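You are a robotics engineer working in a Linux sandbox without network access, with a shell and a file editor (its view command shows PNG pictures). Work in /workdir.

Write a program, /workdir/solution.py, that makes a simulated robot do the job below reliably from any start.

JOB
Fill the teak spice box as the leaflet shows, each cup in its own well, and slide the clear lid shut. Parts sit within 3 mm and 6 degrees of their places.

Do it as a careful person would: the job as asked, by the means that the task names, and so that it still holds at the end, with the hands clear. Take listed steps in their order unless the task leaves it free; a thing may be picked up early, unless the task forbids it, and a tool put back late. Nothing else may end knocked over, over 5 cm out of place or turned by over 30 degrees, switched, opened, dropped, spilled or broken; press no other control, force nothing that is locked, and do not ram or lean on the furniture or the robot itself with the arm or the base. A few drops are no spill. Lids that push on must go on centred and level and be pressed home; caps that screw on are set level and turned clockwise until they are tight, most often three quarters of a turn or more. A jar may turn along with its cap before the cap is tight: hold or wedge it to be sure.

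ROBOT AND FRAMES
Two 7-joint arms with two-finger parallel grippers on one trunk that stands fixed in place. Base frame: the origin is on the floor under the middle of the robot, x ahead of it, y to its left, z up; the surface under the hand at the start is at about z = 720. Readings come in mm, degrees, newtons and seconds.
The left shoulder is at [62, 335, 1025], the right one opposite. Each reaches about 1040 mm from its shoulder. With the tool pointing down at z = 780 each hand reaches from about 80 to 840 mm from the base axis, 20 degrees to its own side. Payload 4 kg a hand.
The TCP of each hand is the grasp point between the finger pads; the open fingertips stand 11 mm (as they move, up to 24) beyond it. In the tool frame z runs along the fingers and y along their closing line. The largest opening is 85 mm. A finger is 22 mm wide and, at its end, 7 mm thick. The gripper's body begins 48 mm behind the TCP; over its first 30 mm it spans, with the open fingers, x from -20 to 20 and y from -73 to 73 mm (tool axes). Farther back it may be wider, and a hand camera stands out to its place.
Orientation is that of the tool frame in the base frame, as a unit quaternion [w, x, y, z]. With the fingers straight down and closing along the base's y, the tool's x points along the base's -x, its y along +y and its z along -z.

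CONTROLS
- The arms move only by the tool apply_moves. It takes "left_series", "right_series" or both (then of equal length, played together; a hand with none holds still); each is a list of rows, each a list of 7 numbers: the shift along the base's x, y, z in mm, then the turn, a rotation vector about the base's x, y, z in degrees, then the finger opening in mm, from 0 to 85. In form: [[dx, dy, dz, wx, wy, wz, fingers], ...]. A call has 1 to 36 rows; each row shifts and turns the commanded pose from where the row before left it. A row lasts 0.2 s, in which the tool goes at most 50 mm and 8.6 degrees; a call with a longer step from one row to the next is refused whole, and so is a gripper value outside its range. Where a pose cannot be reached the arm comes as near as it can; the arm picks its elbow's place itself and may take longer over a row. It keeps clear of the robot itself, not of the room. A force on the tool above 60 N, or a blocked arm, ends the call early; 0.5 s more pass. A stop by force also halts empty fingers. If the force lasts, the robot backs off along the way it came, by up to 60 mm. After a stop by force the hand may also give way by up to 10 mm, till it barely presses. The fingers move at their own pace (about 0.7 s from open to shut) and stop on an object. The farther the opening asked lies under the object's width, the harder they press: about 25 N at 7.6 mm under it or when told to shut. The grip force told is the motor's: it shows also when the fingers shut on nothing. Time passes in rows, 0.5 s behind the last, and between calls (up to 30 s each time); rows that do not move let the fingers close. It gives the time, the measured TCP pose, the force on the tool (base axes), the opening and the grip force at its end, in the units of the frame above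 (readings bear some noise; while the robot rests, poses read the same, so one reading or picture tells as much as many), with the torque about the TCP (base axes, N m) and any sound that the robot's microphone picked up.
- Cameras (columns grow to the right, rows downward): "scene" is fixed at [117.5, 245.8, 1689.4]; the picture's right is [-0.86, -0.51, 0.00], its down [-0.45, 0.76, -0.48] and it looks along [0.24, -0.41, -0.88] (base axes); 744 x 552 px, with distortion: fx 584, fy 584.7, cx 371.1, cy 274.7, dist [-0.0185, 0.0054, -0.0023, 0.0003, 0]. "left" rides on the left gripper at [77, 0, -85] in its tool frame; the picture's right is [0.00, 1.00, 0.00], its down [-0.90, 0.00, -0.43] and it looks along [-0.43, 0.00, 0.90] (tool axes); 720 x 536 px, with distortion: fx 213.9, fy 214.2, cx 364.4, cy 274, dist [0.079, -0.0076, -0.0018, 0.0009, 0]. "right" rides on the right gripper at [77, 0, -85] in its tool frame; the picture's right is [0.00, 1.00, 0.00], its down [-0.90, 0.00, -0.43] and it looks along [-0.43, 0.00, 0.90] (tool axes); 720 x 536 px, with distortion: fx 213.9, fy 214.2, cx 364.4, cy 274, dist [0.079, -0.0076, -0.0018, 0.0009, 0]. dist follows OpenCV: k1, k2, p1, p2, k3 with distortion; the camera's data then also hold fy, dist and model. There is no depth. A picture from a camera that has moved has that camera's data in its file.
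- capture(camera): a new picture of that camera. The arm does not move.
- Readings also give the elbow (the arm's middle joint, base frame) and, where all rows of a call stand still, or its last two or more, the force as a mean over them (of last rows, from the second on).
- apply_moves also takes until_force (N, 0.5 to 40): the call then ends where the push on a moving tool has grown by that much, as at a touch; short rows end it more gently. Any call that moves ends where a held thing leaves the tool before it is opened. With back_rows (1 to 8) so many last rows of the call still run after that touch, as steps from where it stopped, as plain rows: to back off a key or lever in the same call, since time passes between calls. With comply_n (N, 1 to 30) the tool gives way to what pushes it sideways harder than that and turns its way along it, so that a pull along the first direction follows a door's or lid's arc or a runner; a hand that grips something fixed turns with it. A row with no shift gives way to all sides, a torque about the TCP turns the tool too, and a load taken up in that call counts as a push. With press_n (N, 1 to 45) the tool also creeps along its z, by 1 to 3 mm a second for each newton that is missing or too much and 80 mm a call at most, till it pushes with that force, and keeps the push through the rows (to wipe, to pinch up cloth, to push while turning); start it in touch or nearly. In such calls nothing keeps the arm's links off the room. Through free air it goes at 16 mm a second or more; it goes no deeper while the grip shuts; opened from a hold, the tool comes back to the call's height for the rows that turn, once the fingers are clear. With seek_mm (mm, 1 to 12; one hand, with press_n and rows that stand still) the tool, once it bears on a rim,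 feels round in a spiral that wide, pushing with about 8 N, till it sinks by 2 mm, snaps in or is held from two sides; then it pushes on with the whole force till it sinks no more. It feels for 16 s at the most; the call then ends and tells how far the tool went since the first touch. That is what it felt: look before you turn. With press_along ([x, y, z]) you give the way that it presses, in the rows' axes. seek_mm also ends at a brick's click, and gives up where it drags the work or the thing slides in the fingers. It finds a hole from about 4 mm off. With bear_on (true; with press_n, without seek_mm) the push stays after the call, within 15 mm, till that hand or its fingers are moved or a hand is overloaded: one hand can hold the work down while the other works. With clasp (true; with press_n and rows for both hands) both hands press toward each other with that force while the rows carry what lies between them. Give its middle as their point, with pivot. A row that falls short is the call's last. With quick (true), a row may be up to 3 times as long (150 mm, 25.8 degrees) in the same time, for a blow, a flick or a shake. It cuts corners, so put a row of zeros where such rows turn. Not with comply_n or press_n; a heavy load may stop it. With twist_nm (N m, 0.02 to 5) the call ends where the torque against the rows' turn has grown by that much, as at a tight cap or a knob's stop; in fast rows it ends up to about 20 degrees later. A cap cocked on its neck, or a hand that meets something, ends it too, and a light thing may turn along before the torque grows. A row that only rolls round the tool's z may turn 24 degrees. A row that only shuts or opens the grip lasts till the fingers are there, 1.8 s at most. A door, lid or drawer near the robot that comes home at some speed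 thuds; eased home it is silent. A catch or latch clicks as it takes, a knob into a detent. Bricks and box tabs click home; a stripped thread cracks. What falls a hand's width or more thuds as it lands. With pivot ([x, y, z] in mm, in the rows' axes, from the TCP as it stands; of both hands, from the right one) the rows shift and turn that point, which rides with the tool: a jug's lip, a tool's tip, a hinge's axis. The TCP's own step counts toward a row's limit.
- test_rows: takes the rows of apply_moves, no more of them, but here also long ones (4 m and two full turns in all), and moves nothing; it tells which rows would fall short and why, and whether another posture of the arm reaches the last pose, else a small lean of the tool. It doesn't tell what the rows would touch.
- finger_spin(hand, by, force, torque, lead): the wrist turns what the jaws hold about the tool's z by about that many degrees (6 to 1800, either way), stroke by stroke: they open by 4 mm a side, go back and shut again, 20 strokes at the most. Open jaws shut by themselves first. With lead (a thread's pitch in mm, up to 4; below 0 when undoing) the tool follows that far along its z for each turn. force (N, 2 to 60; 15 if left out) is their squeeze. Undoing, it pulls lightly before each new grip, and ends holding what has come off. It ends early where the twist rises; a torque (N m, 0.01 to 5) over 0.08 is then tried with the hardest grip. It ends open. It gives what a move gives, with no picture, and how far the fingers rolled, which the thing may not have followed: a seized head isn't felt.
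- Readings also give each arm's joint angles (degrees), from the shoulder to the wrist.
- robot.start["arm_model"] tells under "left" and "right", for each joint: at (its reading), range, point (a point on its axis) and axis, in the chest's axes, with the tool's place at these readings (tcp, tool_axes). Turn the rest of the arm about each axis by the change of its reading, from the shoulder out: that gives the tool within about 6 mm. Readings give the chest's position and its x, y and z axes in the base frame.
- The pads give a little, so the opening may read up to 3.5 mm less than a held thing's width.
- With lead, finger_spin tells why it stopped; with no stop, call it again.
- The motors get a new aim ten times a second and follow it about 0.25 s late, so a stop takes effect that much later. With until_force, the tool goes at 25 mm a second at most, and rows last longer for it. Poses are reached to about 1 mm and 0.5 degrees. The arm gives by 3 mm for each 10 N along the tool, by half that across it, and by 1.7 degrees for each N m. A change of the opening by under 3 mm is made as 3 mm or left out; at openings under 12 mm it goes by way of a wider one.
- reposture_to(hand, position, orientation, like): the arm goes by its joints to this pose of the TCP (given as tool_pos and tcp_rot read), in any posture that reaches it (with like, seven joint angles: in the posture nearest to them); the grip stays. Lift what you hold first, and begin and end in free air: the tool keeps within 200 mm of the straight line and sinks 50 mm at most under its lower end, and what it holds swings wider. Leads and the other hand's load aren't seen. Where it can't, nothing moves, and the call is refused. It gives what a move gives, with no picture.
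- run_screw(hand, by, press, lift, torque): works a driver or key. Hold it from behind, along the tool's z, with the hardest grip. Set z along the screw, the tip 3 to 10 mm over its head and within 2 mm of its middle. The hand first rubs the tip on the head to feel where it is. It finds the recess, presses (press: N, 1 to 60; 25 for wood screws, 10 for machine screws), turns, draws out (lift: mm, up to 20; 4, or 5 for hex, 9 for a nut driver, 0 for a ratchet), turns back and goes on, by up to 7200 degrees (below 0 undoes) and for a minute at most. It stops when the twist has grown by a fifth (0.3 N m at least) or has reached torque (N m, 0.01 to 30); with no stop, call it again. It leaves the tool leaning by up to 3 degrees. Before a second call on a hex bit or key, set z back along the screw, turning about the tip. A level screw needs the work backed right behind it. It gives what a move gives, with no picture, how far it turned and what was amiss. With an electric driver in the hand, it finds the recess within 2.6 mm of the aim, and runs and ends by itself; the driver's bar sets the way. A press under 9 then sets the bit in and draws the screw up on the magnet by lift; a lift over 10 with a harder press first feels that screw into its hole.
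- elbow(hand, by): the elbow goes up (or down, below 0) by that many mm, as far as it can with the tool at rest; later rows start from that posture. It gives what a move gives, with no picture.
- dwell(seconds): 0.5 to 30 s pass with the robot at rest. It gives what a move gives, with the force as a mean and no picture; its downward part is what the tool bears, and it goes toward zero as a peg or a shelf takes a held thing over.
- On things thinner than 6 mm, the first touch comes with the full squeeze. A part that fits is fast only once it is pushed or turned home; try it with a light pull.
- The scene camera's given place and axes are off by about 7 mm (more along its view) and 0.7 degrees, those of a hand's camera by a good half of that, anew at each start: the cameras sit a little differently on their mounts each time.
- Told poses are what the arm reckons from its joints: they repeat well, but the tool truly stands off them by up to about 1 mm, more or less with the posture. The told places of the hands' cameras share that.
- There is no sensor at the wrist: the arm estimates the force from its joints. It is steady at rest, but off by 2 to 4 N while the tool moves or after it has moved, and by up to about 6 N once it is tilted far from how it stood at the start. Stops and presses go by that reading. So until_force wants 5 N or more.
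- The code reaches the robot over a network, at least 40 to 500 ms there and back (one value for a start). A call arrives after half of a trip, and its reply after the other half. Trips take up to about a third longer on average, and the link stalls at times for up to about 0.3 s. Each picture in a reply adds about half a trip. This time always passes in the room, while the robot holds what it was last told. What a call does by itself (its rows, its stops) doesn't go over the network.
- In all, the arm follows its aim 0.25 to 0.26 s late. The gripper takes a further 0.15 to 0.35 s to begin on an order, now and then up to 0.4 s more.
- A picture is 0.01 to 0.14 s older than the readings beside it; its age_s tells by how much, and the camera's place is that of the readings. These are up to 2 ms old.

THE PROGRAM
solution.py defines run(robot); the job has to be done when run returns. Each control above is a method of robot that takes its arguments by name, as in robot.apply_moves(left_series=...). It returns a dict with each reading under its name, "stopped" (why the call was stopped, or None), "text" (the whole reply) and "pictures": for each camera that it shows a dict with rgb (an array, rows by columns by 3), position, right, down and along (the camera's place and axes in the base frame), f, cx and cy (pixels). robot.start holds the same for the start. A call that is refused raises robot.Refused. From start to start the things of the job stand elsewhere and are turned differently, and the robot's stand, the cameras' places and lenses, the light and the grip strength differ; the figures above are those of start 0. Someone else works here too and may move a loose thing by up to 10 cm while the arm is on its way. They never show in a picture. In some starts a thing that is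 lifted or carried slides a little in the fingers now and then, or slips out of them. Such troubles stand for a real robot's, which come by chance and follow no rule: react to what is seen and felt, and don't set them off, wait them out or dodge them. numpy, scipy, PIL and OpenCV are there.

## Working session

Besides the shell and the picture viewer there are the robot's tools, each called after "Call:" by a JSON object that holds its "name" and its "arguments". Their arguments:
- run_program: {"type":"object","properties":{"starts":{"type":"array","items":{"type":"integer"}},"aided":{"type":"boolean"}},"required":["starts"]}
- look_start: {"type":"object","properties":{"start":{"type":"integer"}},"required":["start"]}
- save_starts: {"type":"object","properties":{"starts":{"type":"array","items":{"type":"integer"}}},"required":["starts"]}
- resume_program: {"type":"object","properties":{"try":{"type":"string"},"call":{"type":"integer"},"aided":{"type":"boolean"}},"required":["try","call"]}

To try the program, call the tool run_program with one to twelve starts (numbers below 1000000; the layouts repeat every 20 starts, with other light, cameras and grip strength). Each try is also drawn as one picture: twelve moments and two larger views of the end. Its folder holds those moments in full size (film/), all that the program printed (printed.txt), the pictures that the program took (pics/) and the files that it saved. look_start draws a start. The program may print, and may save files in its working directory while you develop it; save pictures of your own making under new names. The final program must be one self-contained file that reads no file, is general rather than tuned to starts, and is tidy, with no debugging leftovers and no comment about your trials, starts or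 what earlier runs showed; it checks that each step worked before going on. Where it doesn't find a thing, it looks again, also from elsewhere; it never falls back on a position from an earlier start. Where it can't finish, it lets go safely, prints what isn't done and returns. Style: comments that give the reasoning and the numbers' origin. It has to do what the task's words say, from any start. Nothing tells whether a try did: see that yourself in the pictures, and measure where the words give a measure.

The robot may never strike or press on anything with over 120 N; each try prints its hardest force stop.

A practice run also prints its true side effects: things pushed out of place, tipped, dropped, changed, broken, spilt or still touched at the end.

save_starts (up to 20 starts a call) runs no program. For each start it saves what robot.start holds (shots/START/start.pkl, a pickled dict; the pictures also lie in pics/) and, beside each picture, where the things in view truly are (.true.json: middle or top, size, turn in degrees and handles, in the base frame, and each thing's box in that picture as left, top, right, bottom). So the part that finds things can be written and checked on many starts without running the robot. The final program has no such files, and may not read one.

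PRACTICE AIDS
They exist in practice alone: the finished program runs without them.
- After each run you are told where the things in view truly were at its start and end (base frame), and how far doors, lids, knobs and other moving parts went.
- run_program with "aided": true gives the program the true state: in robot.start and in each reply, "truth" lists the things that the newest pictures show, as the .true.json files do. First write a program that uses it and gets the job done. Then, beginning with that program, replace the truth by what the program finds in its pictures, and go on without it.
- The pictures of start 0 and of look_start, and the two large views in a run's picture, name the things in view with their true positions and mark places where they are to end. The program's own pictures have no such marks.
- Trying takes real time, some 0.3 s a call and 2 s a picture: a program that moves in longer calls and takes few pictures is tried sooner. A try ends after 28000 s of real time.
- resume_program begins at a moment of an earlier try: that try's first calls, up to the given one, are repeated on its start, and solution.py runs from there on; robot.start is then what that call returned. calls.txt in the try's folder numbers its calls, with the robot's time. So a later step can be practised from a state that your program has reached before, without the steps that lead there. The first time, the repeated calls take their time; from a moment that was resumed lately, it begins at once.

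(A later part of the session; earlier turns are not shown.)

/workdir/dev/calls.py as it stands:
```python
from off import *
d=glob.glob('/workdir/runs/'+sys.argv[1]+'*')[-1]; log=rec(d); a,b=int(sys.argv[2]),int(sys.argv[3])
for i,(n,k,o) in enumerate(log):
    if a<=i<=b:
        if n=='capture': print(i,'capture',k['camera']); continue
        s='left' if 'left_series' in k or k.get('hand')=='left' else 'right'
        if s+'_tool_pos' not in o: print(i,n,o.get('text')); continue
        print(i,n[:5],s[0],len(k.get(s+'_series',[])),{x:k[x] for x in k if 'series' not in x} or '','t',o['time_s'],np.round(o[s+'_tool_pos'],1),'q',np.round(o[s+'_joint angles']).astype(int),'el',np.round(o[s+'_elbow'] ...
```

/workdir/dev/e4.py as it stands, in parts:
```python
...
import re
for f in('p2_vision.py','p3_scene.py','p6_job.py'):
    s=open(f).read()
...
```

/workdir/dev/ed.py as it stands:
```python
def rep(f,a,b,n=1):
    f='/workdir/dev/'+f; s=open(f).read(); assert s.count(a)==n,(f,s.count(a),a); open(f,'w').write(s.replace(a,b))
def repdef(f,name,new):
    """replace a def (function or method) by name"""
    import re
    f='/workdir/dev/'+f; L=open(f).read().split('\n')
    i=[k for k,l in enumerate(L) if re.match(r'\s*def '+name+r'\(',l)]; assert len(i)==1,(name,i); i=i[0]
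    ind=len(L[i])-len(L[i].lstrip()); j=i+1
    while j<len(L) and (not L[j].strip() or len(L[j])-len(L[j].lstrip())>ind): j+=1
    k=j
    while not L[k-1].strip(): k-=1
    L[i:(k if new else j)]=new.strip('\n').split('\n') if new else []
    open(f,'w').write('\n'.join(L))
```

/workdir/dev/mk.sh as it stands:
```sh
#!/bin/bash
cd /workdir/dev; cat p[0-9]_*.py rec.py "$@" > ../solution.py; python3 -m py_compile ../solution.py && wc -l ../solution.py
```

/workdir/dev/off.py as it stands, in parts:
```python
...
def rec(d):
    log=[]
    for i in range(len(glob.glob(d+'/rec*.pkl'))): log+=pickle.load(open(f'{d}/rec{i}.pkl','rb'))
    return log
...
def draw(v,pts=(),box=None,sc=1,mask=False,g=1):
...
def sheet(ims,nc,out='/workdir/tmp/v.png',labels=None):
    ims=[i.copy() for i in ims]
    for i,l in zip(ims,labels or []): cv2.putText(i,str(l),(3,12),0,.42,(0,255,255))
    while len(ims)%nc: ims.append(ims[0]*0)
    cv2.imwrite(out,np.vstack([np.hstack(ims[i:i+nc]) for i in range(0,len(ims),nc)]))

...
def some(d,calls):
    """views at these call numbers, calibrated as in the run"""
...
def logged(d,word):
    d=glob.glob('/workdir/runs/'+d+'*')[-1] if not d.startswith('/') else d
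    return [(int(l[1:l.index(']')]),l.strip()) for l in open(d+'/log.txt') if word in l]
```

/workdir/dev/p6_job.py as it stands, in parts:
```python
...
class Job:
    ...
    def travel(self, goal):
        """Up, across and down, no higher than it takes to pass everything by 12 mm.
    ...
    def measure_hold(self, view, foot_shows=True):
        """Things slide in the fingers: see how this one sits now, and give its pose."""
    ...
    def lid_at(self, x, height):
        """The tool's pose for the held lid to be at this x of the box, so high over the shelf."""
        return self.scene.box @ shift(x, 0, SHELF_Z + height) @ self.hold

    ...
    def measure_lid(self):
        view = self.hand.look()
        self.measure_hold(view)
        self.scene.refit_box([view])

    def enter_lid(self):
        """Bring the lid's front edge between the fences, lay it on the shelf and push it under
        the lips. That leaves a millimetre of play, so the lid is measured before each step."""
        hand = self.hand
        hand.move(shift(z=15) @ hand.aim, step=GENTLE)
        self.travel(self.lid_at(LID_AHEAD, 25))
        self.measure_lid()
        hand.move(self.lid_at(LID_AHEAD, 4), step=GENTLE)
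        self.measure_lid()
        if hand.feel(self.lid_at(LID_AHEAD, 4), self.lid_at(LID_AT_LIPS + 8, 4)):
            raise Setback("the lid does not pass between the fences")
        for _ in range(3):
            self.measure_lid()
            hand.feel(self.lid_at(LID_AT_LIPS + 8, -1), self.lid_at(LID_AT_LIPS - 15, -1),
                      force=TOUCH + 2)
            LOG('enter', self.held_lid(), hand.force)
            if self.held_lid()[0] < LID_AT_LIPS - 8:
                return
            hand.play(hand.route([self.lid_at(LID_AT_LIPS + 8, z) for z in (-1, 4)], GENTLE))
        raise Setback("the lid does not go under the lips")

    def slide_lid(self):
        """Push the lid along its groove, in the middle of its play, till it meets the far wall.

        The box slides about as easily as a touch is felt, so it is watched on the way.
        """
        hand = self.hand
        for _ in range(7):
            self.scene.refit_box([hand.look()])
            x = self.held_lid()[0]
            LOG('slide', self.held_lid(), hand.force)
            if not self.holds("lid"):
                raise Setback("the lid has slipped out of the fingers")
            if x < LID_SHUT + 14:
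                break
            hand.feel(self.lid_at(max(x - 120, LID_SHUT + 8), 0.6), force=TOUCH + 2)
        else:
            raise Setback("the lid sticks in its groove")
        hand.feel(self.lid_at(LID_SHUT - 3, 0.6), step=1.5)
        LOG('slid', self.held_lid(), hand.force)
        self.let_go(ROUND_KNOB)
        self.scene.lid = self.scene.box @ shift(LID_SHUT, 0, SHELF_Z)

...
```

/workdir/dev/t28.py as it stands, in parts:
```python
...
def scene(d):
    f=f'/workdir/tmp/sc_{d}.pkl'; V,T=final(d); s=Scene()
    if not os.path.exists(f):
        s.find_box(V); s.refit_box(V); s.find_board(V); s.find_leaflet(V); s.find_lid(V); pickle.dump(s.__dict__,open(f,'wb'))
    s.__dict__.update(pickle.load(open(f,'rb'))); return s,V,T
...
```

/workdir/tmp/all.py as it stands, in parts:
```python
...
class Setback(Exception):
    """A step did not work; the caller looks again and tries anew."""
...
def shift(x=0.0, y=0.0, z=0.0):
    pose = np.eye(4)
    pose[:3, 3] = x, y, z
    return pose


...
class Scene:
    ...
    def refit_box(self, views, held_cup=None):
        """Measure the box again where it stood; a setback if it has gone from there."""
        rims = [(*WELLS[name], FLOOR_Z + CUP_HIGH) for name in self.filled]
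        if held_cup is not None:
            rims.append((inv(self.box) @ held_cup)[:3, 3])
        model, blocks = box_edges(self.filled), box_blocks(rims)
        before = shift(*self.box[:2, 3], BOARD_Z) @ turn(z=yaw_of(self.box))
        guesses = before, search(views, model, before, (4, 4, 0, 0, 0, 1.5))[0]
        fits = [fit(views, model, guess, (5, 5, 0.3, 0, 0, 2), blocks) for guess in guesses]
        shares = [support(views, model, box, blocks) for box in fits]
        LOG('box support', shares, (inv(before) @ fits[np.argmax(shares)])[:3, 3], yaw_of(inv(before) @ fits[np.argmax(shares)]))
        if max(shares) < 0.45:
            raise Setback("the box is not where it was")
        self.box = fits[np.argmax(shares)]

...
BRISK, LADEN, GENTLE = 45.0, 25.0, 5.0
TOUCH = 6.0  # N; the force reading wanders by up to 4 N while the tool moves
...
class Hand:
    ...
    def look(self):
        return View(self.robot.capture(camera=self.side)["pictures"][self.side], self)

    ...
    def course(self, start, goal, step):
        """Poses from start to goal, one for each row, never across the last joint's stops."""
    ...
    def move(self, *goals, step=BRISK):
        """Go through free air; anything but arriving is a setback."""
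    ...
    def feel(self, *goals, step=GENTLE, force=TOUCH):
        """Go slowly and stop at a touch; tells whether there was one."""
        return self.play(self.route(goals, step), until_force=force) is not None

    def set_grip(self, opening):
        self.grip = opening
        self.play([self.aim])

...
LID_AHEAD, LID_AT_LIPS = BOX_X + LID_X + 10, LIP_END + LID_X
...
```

```bash
cd /workdir/runs; for r in 101 102 103 105 106 109; do echo == $r; awk '/lid refit/{n++} n>=3' 019_start$r/log.txt | grep -E "box support|enter|slid|SETB|groove" | sed -E 's/box support/B/' | cut -c1-60 | paste -sd' ' | fold -w 220; done; for r in 104 107 108; do echo == $r; cat 019_start$r/printed.txt | tail -3; tail -3 019_start$r/log.txt; done
```

```text
== 101
[241] B (0.73 0.75) [-0.3  0.8  1.4] 0.03 [243] B (0.62 0.64) [-2.4 -2.8 -0.5] -0.21 [245] B (0.59 0.67) [2.  2.4 1.3] 0.16 [246] enter [231.2   0.3  47.5] [-2.8  0.  -1.3] [247] B (0.76 0.76) [0.2 0.4 1.5] 0.10 [247] sl
ide [231.   -0.6  47.4] [-2.8  0.  -1.3] [249] B (0.60 0.61) [-0.3  0.   1.6] -0.11 [249] slide [111.3   0.1  48.8] [-2.6 -0.4 -1.3] [251] B (0.68 0.69) [ 0.5 -0.   1.2] -0.01 [251] slide [12.  -0.5 49.7] [-1.4 -0.5 -2.5
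] [252] slid [ 3.3 -0.5 49.8] [-2.  -2.2 -1.6] [259] B (0.69 0.69) [ 0.  -0.9  1.5] 0.01 [259] groove 0.78 [ 4.3  0.1 48.3] [262] B (0.67 0.67) [-0.1 -0.1  1. ] -0.04 [272] B (0.68 0.68) [-6.9 -1.3  1.3] 2.79 [272] groov
e 0.77 [16.3 -0.4 49. ] [278] B (0.66 0.66) [ 0.2 -0.8  1.3] 0.05 [278] slide [16.7  0.1 48.3] [-0.9  1.2  2.1] [279] slid [ 4.1 -0.9 48.1] [-3.   1.4  0.8] [286] B (0.71 0.71) [-0.1  0.4  1.2] -0.03 [286] groove 0.77 [ 
4.4 -0.8 48.4]
== 102
[260] B (0.64 0.63) [-0.7  0.5  0.6] -0.09 [262] B (0.64 0.64) [-0.2 -0.3  0.2] 0.07 [264] B (0.66 0.66) [-0.1  0.   0.1] -0.01 [265] enter [230.3  -0.2  46.8] [-1.2 -1.1  1.2] [266] B (0.64 0.64) [ 0.1 -0.2  0.2] 0.09 [
266] slide [230.2  -0.4  46.7] [-1.2 -1.1  1.2] [268] B (0.58 0.58) [ 0.1 -0.3  0.2] 0.11 [268] slide [199.7   0.   48. ] [-2.3 -1.  -0.6] [270] B (0.59 0.59) [-0.3 -0.   0.1] -0.01 [270] slide [197.2  -0.3  48.3] [-1.3 
 0.   0.1] [272] B (0.53 0.53) [0.8 0.1 0.2] -0.05 [272] slide [184.1   0.4  48.4] [-0.1 -0.8  1.9] [274] B (0.51 0.50) [-0.5  0.1  0.5] -0.10 [274] slide [129.6   0.2  48.6] [-0.7 -1.3  0.2] [276] B (0.66 0.65) [0.6 0.2
 0.6] -0.06 [276] slide [57.9  0.3 47.4] [-2.4  0.1  0.8] [278] B (0.74 0.73) [ 0.1 -0.4  0.7] 0.11 [278] slide [13.5  0.4 47.6] [-1.1 -1.7  0.6] [279] slid [ 3.7 -0.1 47.6] [ 0.2 -3.5 -2.7] [286] B (0.67 0.67) [-0.3  0.
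4  0.5] -0.02 [286] groove 0.79 [ 4.3 -0.7 49.2]
== 103
[190] B (0.66 0.66) [-0.1 -0.3  0.6] 0.04 [193] B (0.76 0.67) [-1.9 -2.3 -1.1] -0.12 [195] B (0.66 0.66) [1.9 1.9 0.3] 0.19 [196] enter [230.5  -0.2  47.5] [-0.9  0.6  1.5] [197] B (0.67 0.68) [ 0.1 -0.1  0.6] 0.07 [197]
 slide [230.3  -0.4  47.3] [-0.9  0.6  1.5] [199] B (0.60 0.60) [-0.1  0.4  0.6] -0.38 [199] slide [111.1   0.   49.6] [-0.7  1.2 -2.1] [201] B (0.64 0.64) [0.1 0.2 0.6] 0.17 [201] slide [11.7 -0.1 49.1] [-0.1  0.4 -2. ]
 [202] slid [ 4.8 -0.2 49.9] [-2.4 -0.5 -2.6] [208] B (0.66 0.66) [ 0.1 -0.1  1. ] -0.06 [208] groove 0.78 [ 4.5  0.  48.2]
== 105
[197] B (0.65 0.65) [0.7 1.  1.5] 0.10 [200] B (0.71 0.71) [-0.7 -0.5  0.8] -0.10 [202] B (0.68 0.69) [0.8 1.  1.6] 0.07 [203] enter [230.9  -0.1  47.3] [-0.4  0.7 -2.4] [204] B (0.68 0.68) [0.1 0.4 2. ] 0.06 [204] slide
 [230.8  -0.7  47. ] [-0.4  0.7 -2.4] [206] B (0.53 0.46) [-0.8 -0.2  1.9] -0.23 [206] slide [111.5  -0.7  48.5] [ 2.2 -0.6 -5.9] [208] B (0.59 0.67) [ 0.6 -1.2  0.9] 0.21 [208] slide [37.1  0.4 50.1] [ 2.2  3.7 -9.4] [2
10] B (0.69 0.61) [-0.8 -0.   1.1] -0.08 [210] slide [14.5  0.3 50.1] [-0.3  1.1 -2.8] [211] slid [ 4.6  0.7 50.2] [ 1.4 -0.6 -7.3] [217] B (0.68 0.67) [ 0.2 -0.4  1.1] 0.02 [217] groove 0.80 [ 4.3  0.7 48.5]
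== 106
[226] B (0.72 0.70) [0.2 0.4 1.2] 0.05 [228] B (0.70 0.70) [-0.3 -0.6  0.9] -0.12 [230] B (0.68 0.67) [0.  0.3 1.1] 0.12 [231] enter [230.9  -0.7  47. ] [ 1.   0.8 -0.7] [232] B (0.72 0.73) [0.2 0.2 1.2] -0.03 [232] slid
e [230.7  -0.7  46.9] [ 1.   0.8 -0.7] [234] B (0.57 0.56) [-0.2  0.2  1. ] -0.00 [234] slide [111.   -0.9  49.4] [-2.6  0.3 -3.4] [236] B (0.65 0.65) [ 0.4 -0.4  0.6] -0.12 [236] slide [12.1 -1.1 49.7] [-0.7 -0.3 -3.8] 
[237] slid [ 4.  -1.4 49.4] [ 0.  -1.  -0.1] [244] B (0.68 0.68) [-0.7 -0.4  0.5] 0.00 [244] groove 0.85 [ 4.4 -0.7 49.3]
== 109
[183] B (0.61 0.61) [-0.5 -0.2 -0.2] 0.03 [185] B (0.72 0.71) [1.3 1.  0.8] 0.02 [187] B (0.65 0.64) [-0.8 -0.7  0.3] -0.16 [188] enter [230.5   0.1  47.1] [ 0.3 -1.1 -1.1] [189] B (0.64 0.65) [-0.4 -0.4 -0.4] 0.19 [189]
 slide [230.9  -0.3  47.8] [ 0.3 -1.1 -1.1] [191] B (0.55 0.57) [0.2 0.  0. ] -0.13 [191] slide [110.4  -0.3  48.8] [-1.2 -0.7  2.4] [193] B (0.61 0.61) [0.1 0.5 0. ] 0.15 [193] slide [64.1 -0.1 48.2] [-0.6 -0.1  0. ] [1
95] B (0.62 0.61) [-0.2  0.1 -0. ] -0.06 [195] slide [12.5  0.3 48. ] [-0.8 -0.1 -1. ] [196] slid [ 4.5  0.1 48.3] [ 0.  -0.6 -2.4] [203] B (0.57 0.57) [ 0.3 -0.3 -0.4] 0.01 [203] groove 0.78 [ 4.4  0.7 48.8]
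== 104
[87] seated? chilli 1 0.76 0.77 [-0.2  0.3 -1.5]
[87] plan urad right 9.04 58.00 10.00 45.00
[89] cup refit 0.55 [ 1.9  1.6 -0.1] 0.00
== 107
[82] plan urad left 7.53 58.00 0.00 -135.00
[86] cup refit 0.63 [ 1.9 -0.8  3.5] 25.54
[88] cup refit 0.61 [ 2.9 -0.8  4.1] 16.65
== 108
[81] box support (0.79 0.79) [-0.2  0.2  0.3] -0.05
[81] well hovering 57.47 [-0.8 -0.7] 1.21 [-0.8 -0.9  0.1]
[84] in hand [0. 0. 0.] 0.00 0.32
```

```bash
cd /workdir/dev; python3 calls.py 019_start102 258 280 | grep -v capture | sed -E 's/ q \[.*\] F/ F/' | cut -c1-170; grep -E "lid refit" ../runs/019_start102/log.txt; python3 - <<'E'
from off import *
log=rec(glob.glob('/workdir/runs/019_start102*')[-1])
for i in range(263,280):
    if log[i][0]!='capture': print(i,log[i][2]['right_moment'],np.round(np.sum(log[i][1]['right_series'],0),1)[:6])
print(log[269][2]['text'][:600])
E
cat t31.py
```

```text
258 apply r 5  t 527.3 [ 586.6 -499.6  781.8] F [-1.3 -0.4 -3.5] op 18.0 
259 apply r 6  t 529.3 [ 498.1 -455.6  833.3] F [-0.8  0.1 -1.9] op 18.0 
261 apply r 6  t 532.2 [ 499.3 -455.1  812. ] F [-0.4 -1.6 -1.2] op 18.0 
263 apply r 10 {'until_force': 6.0} t 535.8 [ 496.6 -422.9  811.4] F [-1.4 -1.2 -2.1] op 18.0 
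265 apply r 8 {'until_force': 8.0} t 539.0 [ 494.1 -399.8  807.2] F [-1.2 -1.1  1.2] op 18.0 
267 apply r 26 {'until_force': 8.0} t 542.2 [ 492.  -369.4  808.6] F [-2.3 -1.  -0.6] op 18.0 stopped in row 9 (right hand): the force on the tool changed by as much as w
269 apply r 26 {'until_force': 8.0} t 544.4 [ 491.4 -366.6  808.7] F [-1.3  0.   0.1] op 18.0 stopped in row 3 (right hand): the force on the tool changed by as much as w
271 apply r 26 {'until_force': 8.0} t 546.8 [ 491.1 -354.4  809. ] F [-0.1 -0.8  1.9] op 18.0 stopped in row 4 (right hand): the force on the tool changed by as much as w
273 apply r 26 {'until_force': 8.0} t 551.1 [ 486.  -299.5  809.4] F [-0.7 -1.3  0.2] op 18.0 stopped in row 14 (right hand): the force on the tool changed by as much as 
275 apply r 25 {'until_force': 8.0} t 556.0 [ 480.4 -228.7  808.3] F [-2.4  0.1  0.8] op 18.0 stopped in row 16 (right hand): the force on the tool changed by as much as 
277 apply r 11 {'until_force': 8.0} t 559.7 [ 476.4 -184.7  808.6] F [-1.1 -1.7  0.6] op 18.0 
279 apply r 9 {'until_force': 6.0} t 563.4 [ 474.9 -175.   808.6] F [ 0.2 -3.5 -2.7] op 18.0 
280 apply r 1  t 564.8 [ 474.6 -173.7  808.4] F [-0.8 -1.2 -0.8] op 44.4 
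[252] lid refit 0.53 0.85 [-0.5 -0.   0.8] [-0.3  0.3 -0.1]
[254] lid refit 0.55 0.81 [-0.1 -0.1  0.2] [ 0.1  0.1 -0. ]
[260] lid refit 0.60 0.83 [ 0.2 -0.3  0.7] [-0.1 -0.2 -0.2]
[262] lid refit 0.60 0.77 [-0.9 -0.1  0.4] [ 0.  -0.2  0. ]
[264] lid refit 0.62 0.80 [ 0.4 -0.2 -0.8] [-0.2  0.2 -0.1]
263 [0.18, -0.34, 0.06] [-2.4 31.2 -0.8 -0.   0.2  0.1]
265 [0.36, -0.4, 0.13] [-1.9 23.3 -4.3  0.2 -0.2  0.1]
267 [0.15, -0.63, -0.03] [-10.1 120.8   1.6  -0.    0.    0.1]
269 [-0.03, -0.52, 0.11] [-10.3 119.6   0.6  -0.    0.1   0.4]
271 [0.16, 0.2, 0.08] [-10.  119.6   0.3  -0.    0.1   0.4]
273 [-0.03, -0.02, 0.07] [-10.7 119.6   0.2  -0.    0.    0.2]
275 [0.34, -0.42, 0.06] [-10.  116.6   0.    0.2   0.    0.2]
277 [-0.05, -0.33, -0.07] [-4.2 45.2  1.2  0.1 -0.1 -0. ]
279 [0.09, -0.27, 0.09] [-1.3 10.8  0.1 -0.   0.   0.1]
time_s: 544.4
left_tool_pos: [519.9, 279.5, 999.2]
left_tcp_rot: [0.0, 0.982, 0.19, -0.002]
left_ft_force: [-0.8, -1.2, -1.6]
left_moment: [0.18, -0.05, 0.0]
left_opening: 49.5
left_grasp_force: 0.0
left_joint angles: [13.9, 23.3, 11.6, 86.1, -4.9, 71.3, -23.5]
left_elbow: [224.2, 295.1, 1410.9]
right_tool_pos: [491.4, -366.6, 808.7]
right_tcp_rot: [-0.003, 0.999, 0.042, 0.0]
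right_ft_force: [-1.3, 0.0, 0.1]
right_moment: [-0.03, -0.52, 0.11]
right_opening: 18.0
right_grasp_force: 37.7
right_joint angles: [-8.2, 35.5, -4.2, 107.3, 3.4, 37.4, 6.9]
right_elbow: [300.9, -370.0, 1368.1]
right join
from off import *
d=glob.glob('/workdir/runs/'+sys.argv[1]+'*')[-1]; a,b=int(sys.argv[2]),int(sys.argv[3])
for i,(n,k,o) in enumerate(rec(d)):
    T=short(o.get('truth',[]))
    if a<=i<=b and 'lid' in T and 'box' in T:
        B=shift(*T['box']['centre'][:2],728.6)@turn(z=T['box']['yaw'])
        print(i,n[:5],place(inv(B),T['lid']['centre']).round(1),'yaw',wrapped(T['lid']['yaw']-T['box']['yaw'],180),'tilt',T['lid']['tilt'],'box',T['box']['centre'],T['box']['yaw'],o.get('right_opening'),(o.get('stopped') or '')[:70])
print(T['lid'])
```

```bash
cd /workdir/dev; cat > /tmp/e.py <<'E'
import sys; sys.path.insert(0,'/workdir/dev')
from ed import *
rep('p6_job.py','''        hand.move(self.lid_at(LID_AHEAD, 4), step=GENTLE)
        self.measure_lid()
''','''        hand.move(self.lid_at(LID_AHEAD, 4), step=GENTLE)
        self.measure_hold(hand.look())  # from so low and far, the box shows too flat to measure
''')
rep('p6_job.py','''        for _ in range(7):
            self.scene.refit_box([hand.look()])''','''        for force in np.linspace(TOUCH + 2, 2 * TOUCH, 10):
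            self.scene.refit_box([hand.look()])''')
rep('p6_job.py','LID_SHUT + 8), 0.6), force=TOUCH + 2)','LID_SHUT + 8), 0.6), force=float(force))')
E
python3 /tmp/e.py; cat > x_lid.py <<'E'

# dev only: let the lid fall at one stage
_enter = Job.enter_lid
_L = []
def _drop(job):
    if _L: return _enter(job)
    _L.append(1); hand = job.hand
    import os
    k = int(os.getcwd().rstrip('/').split('start')[-1]) % 6 if 'start' in os.getcwd() else int(abs(job.scene.box[0, 3]) * 1000) % 6
    hand.move(shift(z=15) @ hand.aim, step=GENTLE)
    if k == 0:
        way = hand.course(hand.aim, job.lid_at(LID_AHEAD, 25), 10); p = way[len(way) // 2].copy(); p[2, 3] = 850
        job.travel(p)
    else:
        job.travel(job.lid_at(LID_AHEAD, 25))
    if k == 2:
        job.measure_lid(); hand.feel(job.lid_at(LID_AHEAD, 4), job.lid_at(LID_AT_LIPS + 8, 4))
    if k >= 3:
        _enter(job)
    if k >= 4:
        hand.feel(job.lid_at((185, 145)[k - 4], 0.6), force=10)
    hand.set_grip(44)
    raise Setback(f"TEST lid dropped {k}")
Job.enter_lid = _drop
E
./mk.sh x_lid.py; cat > ../tmp/watch.sh <<'E'
for i in $(seq 1 60); do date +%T; free -m | sed -n 2p; ps aux --sort=-rss | sed -n 2,4p | awk '{print $6, $12, $13, $14}'; sleep 20; done
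E
(bash ../tmp/watch.sh > ../tmp/watch.txt 2>&1 &); sleep 420; grep -cE "." ../tmp/replay.txt; grep -E "WRONG|MISSING|Error|Killed" ../tmp/replay.txt | cut -c1-150; pgrep -f replay.py
```

```text
1786 ../solution.py
65
012_start27 123 [('tur', 90), ('mus', 159), ('chi', 180), ('ura', 67), ('len', 90)] WRONG turmeric/urad e=2 112/67 105s | l:0.47,0.40 l:0.28,0.48 u:cu
014_start47 109 [('mus', 114)] WRONG mustard/mustard e=1 69/114 22s | l:0.39,0.37 f:0.28 f:0.28 f:0.21 f:0.19 f:0.16 f:0.15
018_start63 252 [('ura', 90)] WRONG urad/urad e=8 90/90 20s | l:0.34,0.42 f:0.34 f:0.34 f:0.34 f:0.20
018_start66 31 [] WRONG turmeric/turmeric e=8 10/0 15s | 
5231
```

Call:
{"name": "run_program", "arguments": {"starts": [111,112,113,114,115,116], "aided": true}}

```text
start 111: the program ran to its end; ended at 1727 s after 767 calls; force stops 0; side effects: none; picture: runs/020_start111/film.png
truly, at the start (base frame, mm): teak spice box middle [470.0, -142.0, 759.0], turned 22.0 degrees; turmeric cup middle [298.0, 33.0, 738.0], turned 97.0 degrees; mustard cup middle [557.0, 211.0, 742.0], turned 67.0 degrees; chilli cup middle [408.0, 121.0, 747.0], turned -51.0 degrees; urad cup middle [588.0, 73.0, 738.0], turned -22.0 degrees; fennel cup middle [332.0, 150.0, 747.0], turned -52.0 degrees; lentil cup middle [390.0, 48.0, 747.0], turned -78.0 degrees; cumin cup middle [267.0, 227.0, 738.0], turned -149.0 degrees; coriander cup middle [401.0, 211.0, 747.0], turned 4.0 degrees; clear sliding lid middle [465.0, -438.0, 749.0], turned 34.0 degrees; spice box board middle [462.0, -170.0, 728.0], turned -84.0 degrees
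truly, at the end (base frame, mm): teak spice box middle [470.0, -146.0, 759.0], turned 79.0 degrees; turmeric cup middle [421.0, -235.0, 755.0], turned 158.0 degrees; mustard cup middle [433.0, -172.0, 755.0], turned 71.0 degrees; chilli cup middle [444.0, -108.0, 755.0], turned -17.0 degrees; urad cup middle [456.0, -45.0, 755.0], turned 77.0 degrees; fennel cup middle [484.0, -247.0, 755.0], turned 14.0 degrees; lentil cup middle [495.0, -183.0, 755.0], turned -42.0 degrees; cumin cup middle [507.0, -120.0, 755.0], turned -153.0 degrees; coriander cup middle [519.0, -57.0, 755.0], turned 13.0 degrees; clear sliding lid middle [513.0, 81.0, 787.0], turned 79.0 degrees; small teal t-shirt middle [560.0, -924.0, 755.0], its own corners (two of the hem, then the upper outer ends) [[486.0, -928.0, 722.0], [550.0, -917.0, 721.0], [622.0, -1008.0, 721.0], [495.0, -846.0, 721.0]], the middle of its top edge [652.0, -935.0, 722.0], 21% lying open
Setback: the left hand did not arrive: stopped in row 10 (left hand): the held thing left the tool; the commanded pose is now the measured one. Looking again.
Setback: TEST lid dropped 3. Looking again.
Setback: the lid is not to be seen. Looking again.
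Setback: the lid is not to be seen. Looking again.
Setback: the lid is not to be seen. Looking again.
Setback: the lid is not to be seen. Looking again.
Setback: the lid is not to be seen. Looking again.
Setback: the lid is not to be seen. Looking again.
Setback: the lid is not to be seen. Looking again.
Setback: the lid is not to be seen. Looking again.
Setback: the lid is not to be seen. Looking again.
Setback: the lid is not to be seen. Looking again.
Setback: the lid is not to be seen. Looking again.
Setback: the lid is not to be seen. Looking again.
Not done. Cups not in their wells: none.

start 112: the program ran to its end; ended at 1390 s after 664 calls; force stops 0; side effects: none; picture: runs/020_start112/film.png
truly, at the start (base frame, mm): teak spice box middle [456.0, -228.0, 759.0], turned 17.0 degrees; turmeric cup middle [360.0, -3.0, 747.0], turned -174.0 degrees; mustard cup middle [568.0, 178.0, 747.0], turned 33.0 degrees; chilli cup middle [477.0, 198.0, 743.0], turned 67.0 degrees; urad cup middle [503.0, -70.0, 747.0], turned -4.0 degrees; fennel cup middle [334.0, 186.0, 743.0], turned -13.0 degrees; lentil cup middle [467.0, -4.0, 747.0], turned 76.0 degrees; cumin cup middle [527.0, 109.0, 747.0], turned 169.0 degrees; coriander cup middle [377.0, 88.0, 747.0], turned 38.0 degrees; clear sliding lid middle [538.0, -542.0, 746.0], turned -106.0 degrees; spice box board middle [455.0, -225.0, 728.0], turned -91.0 degrees
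truly, at the end (base frame, mm): teak spice box middle [454.0, -232.0, 759.0], turned 64.0 degrees; turmeric cup middle [383.0, -305.0, 755.0], turned -129.0 degrees; mustard cup middle [410.0, -246.0, 755.0], turned 43.0 degrees; chilli cup middle [438.0, -188.0, 755.0], turned 63.0 degrees; urad cup middle [465.0, -130.0, 755.0], turned 20.0 degrees; fennel cup middle [441.0, -331.0, 755.0], turned -51.0 degrees; lentil cup middle [468.0, -274.0, 755.0], turned 93.0 degrees; cumin cup middle [496.0, -215.0, 755.0], turned -179.0 degrees; coriander cup middle [524.0, -158.0, 755.0], turned 22.0 degrees; clear sliding lid middle [533.0, -65.0, 789.0], turned -115.0 degrees
Setback: TEST lid dropped 4. Looking again.
Setback: the lid is not to be seen. Looking again.
Setback: the lid is not to be seen. Looking again.
Setback: the lid is not to be seen. Looking again.
Setback: the lid is not to be seen. Looking again.
Setback: the lid is not to be seen. Looking again.
Setback: the lid is not to be seen. Looking again.
Setback: the lid is not to be seen. Looking again.
Setback: the lid is not to be seen. Looking again.
Setback: the lid is not to be seen. Looking again.
Setback: the lid is not to be seen. Looking again.
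Setback: the lid is not to be seen. Looking again.
Setback: the lid is not to be seen. Looking again.
Setback: the lid is not to be seen. Looking again.
Not done. Cups not in their wells: none.

start 113: the program ran to its end; ended at 1472 s after 663 calls; force stops 0; side effects: none; picture: runs/020_start113/film.png
truly, at the start (base frame, mm): teak spice box middle [436.0, -179.0, 759.0], turned -169.0 degrees; turmeric cup middle [313.0, -18.0, 738.0], turned 18.0 degrees; mustard cup middle [554.0, 168.0, 747.0], turned -102.0 degrees; chilli cup middle [458.0, 66.0, 747.0], turned -90.0 degrees; urad cup middle [631.0, -31.0, 738.0], turned -91.0 degrees; fennel cup middle [376.0, 107.0, 747.0], turned 25.0 degrees; lentil cup middle [391.0, 13.0, 747.0], turned 135.0 degrees; cumin cup middle [590.0, 75.0, 742.0], turned 3.0 degrees; coriander cup middle [458.0, 141.0, 747.0], turned -90.0 degrees; clear sliding lid middle [414.0, -501.0, 749.0], turned 33.0 degrees; spice box board middle [457.0, -241.0, 728.0], turned -90.0 degrees
truly, at the end (base frame, mm): teak spice box middle [439.0, -173.0, 759.0], turned -112.0 degrees; turmeric cup middle [506.0, -96.0, 755.0], turned 65.0 degrees; mustard cup middle [482.0, -156.0, 755.0], turned -89.0 degrees; chilli cup middle [457.0, -215.0, 755.0], turned -66.0 degrees; urad cup middle [432.0, -274.0, 755.0], turned -138.0 degrees; fennel cup middle [445.0, -72.0, 755.0], turned 77.0 degrees; lentil cup middle [422.0, -132.0, 755.0], turned -179.0 degrees; cumin cup middle [398.0, -192.0, 755.0], turned 15.0 degrees; coriander cup middle [373.0, -251.0, 755.0], turned -61.0 degrees; clear sliding lid middle [387.0, -307.0, 789.0], turned 69.0 degrees; spice box board middle [457.0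, -241.0, 728.0], turned -90.0 degrees
Setback: the urad is not in its well. Looking again.
Setback: TEST lid dropped 5. Looking again.
Setback: the lid is not to be seen. Looking again.
Setback: the lid is not to be seen. Looking again.
Setback: the lid is not to be seen. Looking again.
Setback: the lid is not to be seen. Looking again.
Setback: the lid is not to be seen. Looking again.
Setback: the lid is not to be seen. Looking again.
Setback: the lid is not to be seen. Looking again.
Setback: the lid is not to be seen. Looking again.
Setback: the lid is not to be seen. Looking again.
Setback: the lid is not to be seen. Looking again.
Setback: the lid is not to be seen. Looking again.
Setback: the lid is not to be seen. Looking again.
Not done. Cups not in their wells: none.

start 114: the program ran to its end; ended at 457 s after 251 calls; force stops 0; side effects: none; picture: runs/020_start114/film.png
truly, at the start (base frame, mm): teak spice box middle [420.0, -148.0, 759.0], turned -87.0 degrees; turmeric cup middle [256.0, -139.0, 738.0], turned -33.0 degrees; mustard cup middle [497.0, 222.0, 747.0], turned 171.0 degrees; chilli cup middle [283.0, 104.0, 743.0], turned -78.0 degrees; urad cup middle [539.0, 54.0, 743.0], turned -122.0 degrees; fennel cup middle [362.0, 122.0, 747.0], turned 38.0 degrees; lentil cup middle [264.0, -6.0, 738.0], turned 18.0 degrees; cumin cup middle [432.0, 131.0, 747.0], turned -99.0 degrees; coriander cup middle [402.0, 199.0, 747.0], turned -87.0 degrees; clear sliding lid middle [504.0, -451.0, 748.0], turned -41.0 degrees; spice box board middle [422.0, -183.0, 728.0], turned -87.0 degrees; spice box leaflet middle [786.0, -135.0, 853.0], turned -88.0 degrees
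truly, at the end (base frame, mm): teak spice box middle [420.0, -148.0, 759.0], turned -87.0 degrees; turmeric cup middle [447.0, -51.0, 755.0], turned -15.0 degrees; mustard cup middle [450.0, -115.0, 755.0], turned 144.0 degrees; chilli cup middle [454.0, -178.0, 755.0], turned -118.0 degrees; urad cup middle [457.0, -242.0, 755.0], turned -151.0 degrees; fennel cup middle [384.0, -54.0, 755.0], turned -33.0 degrees; lentil cup middle [387.0, -117.0, 755.0], turned -10.0 degrees; cumin cup middle [389.0, -182.0, 755.0], turned -111.0 degrees; coriander cup middle [393.0, -245.0, 755.0], turned -129.0 degrees; clear sliding lid middle [419.0, -152.0, 789.0], turned -87.0 degrees; small teal t-shirt middle [482.0, -941.0, 755.0], its own corners (two of the hem, then the upper outer ends) [[408.0, -941.0, 722.0], [473.0, -934.0, 721.0], [540.0, -1027.0, 721.0], [421.0, -859.0, 721.0]], the middle of its top edge [574.0, -957.0, 722.0], 21% lying open
Setback: TEST lid dropped 0. Looking again.
All eight cups are in their wells and the lid is shut.

start 115: the program ran to its end; ended at 577 s after 296 calls; force stops 0; side effects: none; picture: runs/020_start115/film.png
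truly, at the start (base frame, mm): teak spice box middle [432.0, -143.0, 759.0], turned 139.0 degrees; turmeric cup middle [262.0, 70.0, 738.0], turned -43.0 degrees; mustard cup middle [514.0, 196.0, 747.0], turned -6.0 degrees; chilli cup middle [401.0, 238.0, 745.0], turned 77.0 degrees; urad cup middle [509.0, 60.0, 747.0], turned -85.0 degrees; fennel cup middle [259.0, 176.0, 738.0], turned 85.0 degrees; lentil cup middle [437.0, 55.0, 747.0], turned -85.0 degrees; cumin cup middle [503.0, 135.0, 747.0], turned -85.0 degrees; coriander cup middle [368.0, 141.0, 747.0], turned -175.0 degrees; clear sliding lid middle [498.0, -447.0, 745.0], turned 0.0 degrees; spice box board middle [455.0, -177.0, 728.0], turned -85.0 degrees; spice box leaflet middle [786.0, -128.0, 853.0], turned -92.0 degrees
truly, at the end (base frame, mm): teak spice box middle [432.0, -144.0, 759.0], turned 139.0 degrees; turmeric cup middle [483.0, -231.0, 755.0], turned -98.0 degrees; mustard cup middle [435.0, -190.0, 755.0], turned -47.0 degrees; chilli cup middle [387.0, -147.0, 755.0], turned -6.0 degrees; urad cup middle [338.0, -105.0, 755.0], turned -127.0 degrees; fennel cup middle [526.0, -183.0, 755.0], turned 29.0 degrees; lentil cup middle [478.0, -141.0, 755.0], turned -131.0 degrees; cumin cup middle [430.0, -99.0, 755.0], turned -111.0 degrees; coriander cup middle [381.0, -57.0, 755.0], turned 154.0 degrees; clear sliding lid middle [428.0, -142.0, 789.0], turned 139.0 degrees
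Setback: the left hand did not arrive: stopped in row 5 (left hand): the held thing left the tool; the commanded pose is now the measured one. Looking again.
Setback: TEST lid dropped 1. Looking again.
All eight cups are in their wells and the lid is shut.

start 116: the program ran to its end; ended at 754 s after 388 calls; force stops 0; side effects: none; picture: runs/020_start116/film.png
truly, at the start (base frame, mm): teak spice box middle [459.0, -136.0, 759.0], turned -84.0 degrees; turmeric cup middle [342.0, -175.0, 744.0], turned 101.0 degrees; mustard cup middle [286.0, 102.0, 738.0], turned -70.0 degrees; chilli cup middle [511.0, 255.0, 745.0], turned 69.0 degrees; urad cup middle [573.0, 22.0, 742.0], turned -59.0 degrees; fennel cup middle [535.0, 128.0, 747.0], turned 58.0 degrees; lentil cup middle [288.0, 14.0, 738.0], turned -100.0 degrees; cumin cup middle [269.0, 192.0, 738.0], turned -2.0 degrees; coriander cup middle [421.0, 209.0, 747.0], turned -84.0 degrees; clear sliding lid middle [451.0, -447.0, 745.0], turned 176.0 degrees; spice box board middle [463.0, -171.0, 728.0], turned -84.0 degrees; spice box leaflet middle [812.0, -212.0, 853.0], turned -94.0 degrees
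truly, at the end (base frame, mm): teak spice box middle [459.0, -136.0, 759.0], turned -84.0 degrees; turmeric cup middle [481.0, -37.0, 755.0], turned 120.0 degrees; mustard cup middle [487.0, -101.0, 755.0], turned -49.0 degrees; chilli cup middle [495.0, -164.0, 755.0], turned 37.0 degrees; urad cup middle [501.0, -228.0, 755.0], turned -84.0 degrees; fennel cup middle [416.0, -44.0, 755.0], turned 34.0 degrees; lentil cup middle [424.0, -108.0, 755.0], turned -124.0 degrees; cumin cup middle [432.0, -170.0, 755.0], turned -41.0 degrees; coriander cup middle [438.0, -235.0, 755.0], turned -108.0 degrees; clear sliding lid middle [460.0, -140.0, 789.0], turned 96.0 degrees; small teal t-shirt middle [566.0, -924.0, 755.0], its own corners (two of the hem, then the upper outer ends) [[492.0, -928.0, 722.0], [556.0, -918.0, 721.0], [629.0, -1007.0, 721.0], [500.0, -846.0, 721.0]], the middle of its top edge [658.0, -935.0, 722.0], 21% lying open
Setback: the cup is not where it was. Looking again.
Setback: the left hand did not arrive: stopped in row 8 (left hand): the held thing left the tool; the commanded pose is now the measured one. Looking again.
Setback: TEST lid dropped 2. Looking again.
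Setback: the lid does not pass between the fences. Looking again.
All eight cups are in their wells and the lid is shut.
```

```bash
cd /workdir/dev; sed -n '150,160p;250,260p' ../tmp/watch.txt; for r in 111 112 113; do grep -A9 "TEST lid" ../runs/020_start$r/log.txt | grep -E "groove|lid|box" | cut -c1-120; done; grep -B10 "urad is not" ../runs/020_start113/log.txt | cut -c1-160; grep -B8 -A12 "fences" ../runs/020_start116/log.txt | grep -vE "seated|board|leaflet"| cut -c1-120; tail -22 ../runs/020_start116/log.txt | cut -c1-100
```

```text
325108 -u -m robot_link
01:21:58
Mem:            3984        2622         779          13         813        1362
629776 replay.py 012_start22 012_start25
357072 -u -m robot_link
356440 -u -m robot_link
01:22:18
Mem:            3984        2596         803          13         815        1387
589200 replay.py 012_start22 012_start25
352300 -u -m robot_link
348144 -u -m robot_link
385000 -u -m robot_link
01:28:38
Mem:            3984        1990        1511          13         716        1994
391448 -u -m robot_link
385232 -u -m robot_link
384300 -u -m robot_link
01:28:58
Mem:            3984        2010        1497          13         710        1974
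407948 -u -m robot_link
391660 -u -m robot_link
388048 -u -m robot_link
[337] SETBACK TEST lid dropped 3
[370] box support (0.69 0.69) [-0.1  0.1  0.3] -0.02
[370] groove 0.32 [110.5  -0.4  47.3]
[214] SETBACK TEST lid dropped 4
[249] box support (0.62 0.62) [0.  0.1 1. ] 0.04
[252] SETBACK TEST lid dropped 5
[286] box support (0.63 0.62) [-0.  -0.1  0.1] -0.04
[286] groove 0.34 [125.7   0.5  49.2]
[181] box support (0.79 0.79) [-6.   1.3  0.1] -2.54
[181] seated? turmeric 2 0.73 0.73 [-0.5  0.5 -0.4]
[181] seated? mustard 2 0.70 0.71 [-0.5  1.4 -1.4]
[181] seated? chilli 2 0.70 0.71 [ 0.7  0.4 -1.1]
[181] seated? urad 2 0.63 0.76 [-3.6  1.7  0.2]
[181] seated? fennel 2 0.68 0.70 [ 0.4 -0.5  1.1]
[181] seated? lentil 2 0.70 0.70 [-0.8  0.1 -1.6]
[181] seated? cumin 2 0.71 0.71 [-0.2  0.4  0.8]
[181] seated? coriander 2 0.61 0.65 [-1.4 -1.4  0.7]
[181] colours 7 {'tur': 2.3, 'mus': 1.1, 'chi': 1.0, 'fen': 0.8, 'len': 0.7, 'cum': 0.1, 'cor': 0.7}
[181] SETBACK the urad is not in its well
[301] colours 8 {'tur': 2.2, 'mus': 1.0, 'chi': 0.7, 'ura': 0.5, 'fen': 0.9, 'len': 1.2, 'cum': 0.8, 'cor': 0.4}
[303] lid refit 0.65 0.68 [-2.2  0.   6.8] [ 1.4 -0.2  0.3]
[305] lid refit 0.64 0.74 [ 0.3 -0.2 -0.1] [ 0.1  0.1 -0. ]
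[309] resync [-1.1 -0.3  0.7] [ 0.2 -0.1 -0. ]
[312] lid refit 0.60 0.85 [-0.1  0.1 -1.3] [-0.2 -0.  -0. ]
[312] box support (0.70 0.71) [0.3 0.2 1. ] 0.09
[314] lid refit 0.61 0.79 [-0.2  0.1  0.3] [-0.  -0.1  0. ]
[315] SETBACK the lid does not pass between the fences
[335] resync [ 1.4  0.8 -0.6] [-0.2  0.2 -0.1]
[339] resync [-1.6 -0.1  0.4] [ 0.1 -0.4 -0.1]
[349] box support (0.69 0.69) [ 0.  -0.1  0.6] -0.01
[349] groove 0.37 [112.2   0.4  47.4]
[349] lid 5 (0.39 0.11 0.10 0.07) [ 488.1 -392.6  754.2]
[354] colours 8 {'tur': 1.8, 'mus': 1.1, 'chi': 0.6, 'ura': 0.4, 'fen': 0.9, 'len': 1.1, 'cum': 0.6,
[357] lid refit 0.65 0.70 [-4.2  0.1  5. ] [0.4 0.9 0. ]
[358] resync [0.8 0.2 0.9] [0.2 0.  0.4]
[360] lid refit 0.63 0.74 [ 0.  -0.1 -0.2] [0.  0.1 0. ]
[366] lid refit 0.60 0.84 [-0.1  0.7  0. ] [ 0.1 -0.2  0.1]
[366] box support (0.68 0.67) [0.2 0.4 1. ] 0.03
[368] lid refit 0.62 0.81 [-0.1 -0.3  0.3] [ 0.  -0.1  0.1]
[370] lid refit 0.62 0.82 [-0.3 -0.5 -0.2] [-0.1  0.1 -0.1]
[370] box support (0.63 0.63) [-0.1 -0.1  1.3] 0.02
[371] enter [231.3  -0.5  47.8] [-0.5 -1.  -1.4]
[372] box support (0.63 0.64) [0.1 0.3 0.8] 0.01
[372] slide [231.2  -0.8  48.2] [-0.5 -1.  -1.4]
[374] box support (0.61 0.62) [-0.1 -0.   1.2] -0.07
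[374] slide [110.4  -0.1  48.3] [-1.6 -0.8  1.4]
[376] box support (0.61 0.62) [0.2 0.2 0.8] 0.05
[376] slide [65.1  0.3 48.3] [-0.9 -0.1  0.4]
[378] box support (0.68 0.67) [0.  0.1 0.9] 0.02
[378] slide [12.7  0.1 48.2] [-0.2 -2.   0.5]
[379] slid [ 3.8 -0.2 47.7] [-0.3 -5.9 -0.2]
[384] resync [-0.7 -0.2 -1. ] [ 0.  -0.2  0.3]
[387] box support (0.64 0.65) [-0.2 -0.4  0.9] 0.01
[387] groove 0.85 [ 4.4  0.3 48.7]
```

```bash
cd /workdir/dev; cat > t44.py <<'E'
from off import *
ims=[];lab=[]
for d,w in (('020_start111','not to be seen'),('020_start113','not to be seen'),('020_start116','fences')):
    c=logged(d,w)[0][0]
    dd=glob.glob('/workdir/runs/'+d+'*')[-1]; caps=[i for i,(k,_,o) in enumerate(rec(dd)) if k=='capture' and i<=c][-2:]
    for v in some(dd,caps): ims.append(draw(v,[],(0,0,720,440),1)); lab.append(f'{d} {v.call}')
sheet(ims,2,labels=lab)
E
python3 t44.py
```

```text
(no output)
```

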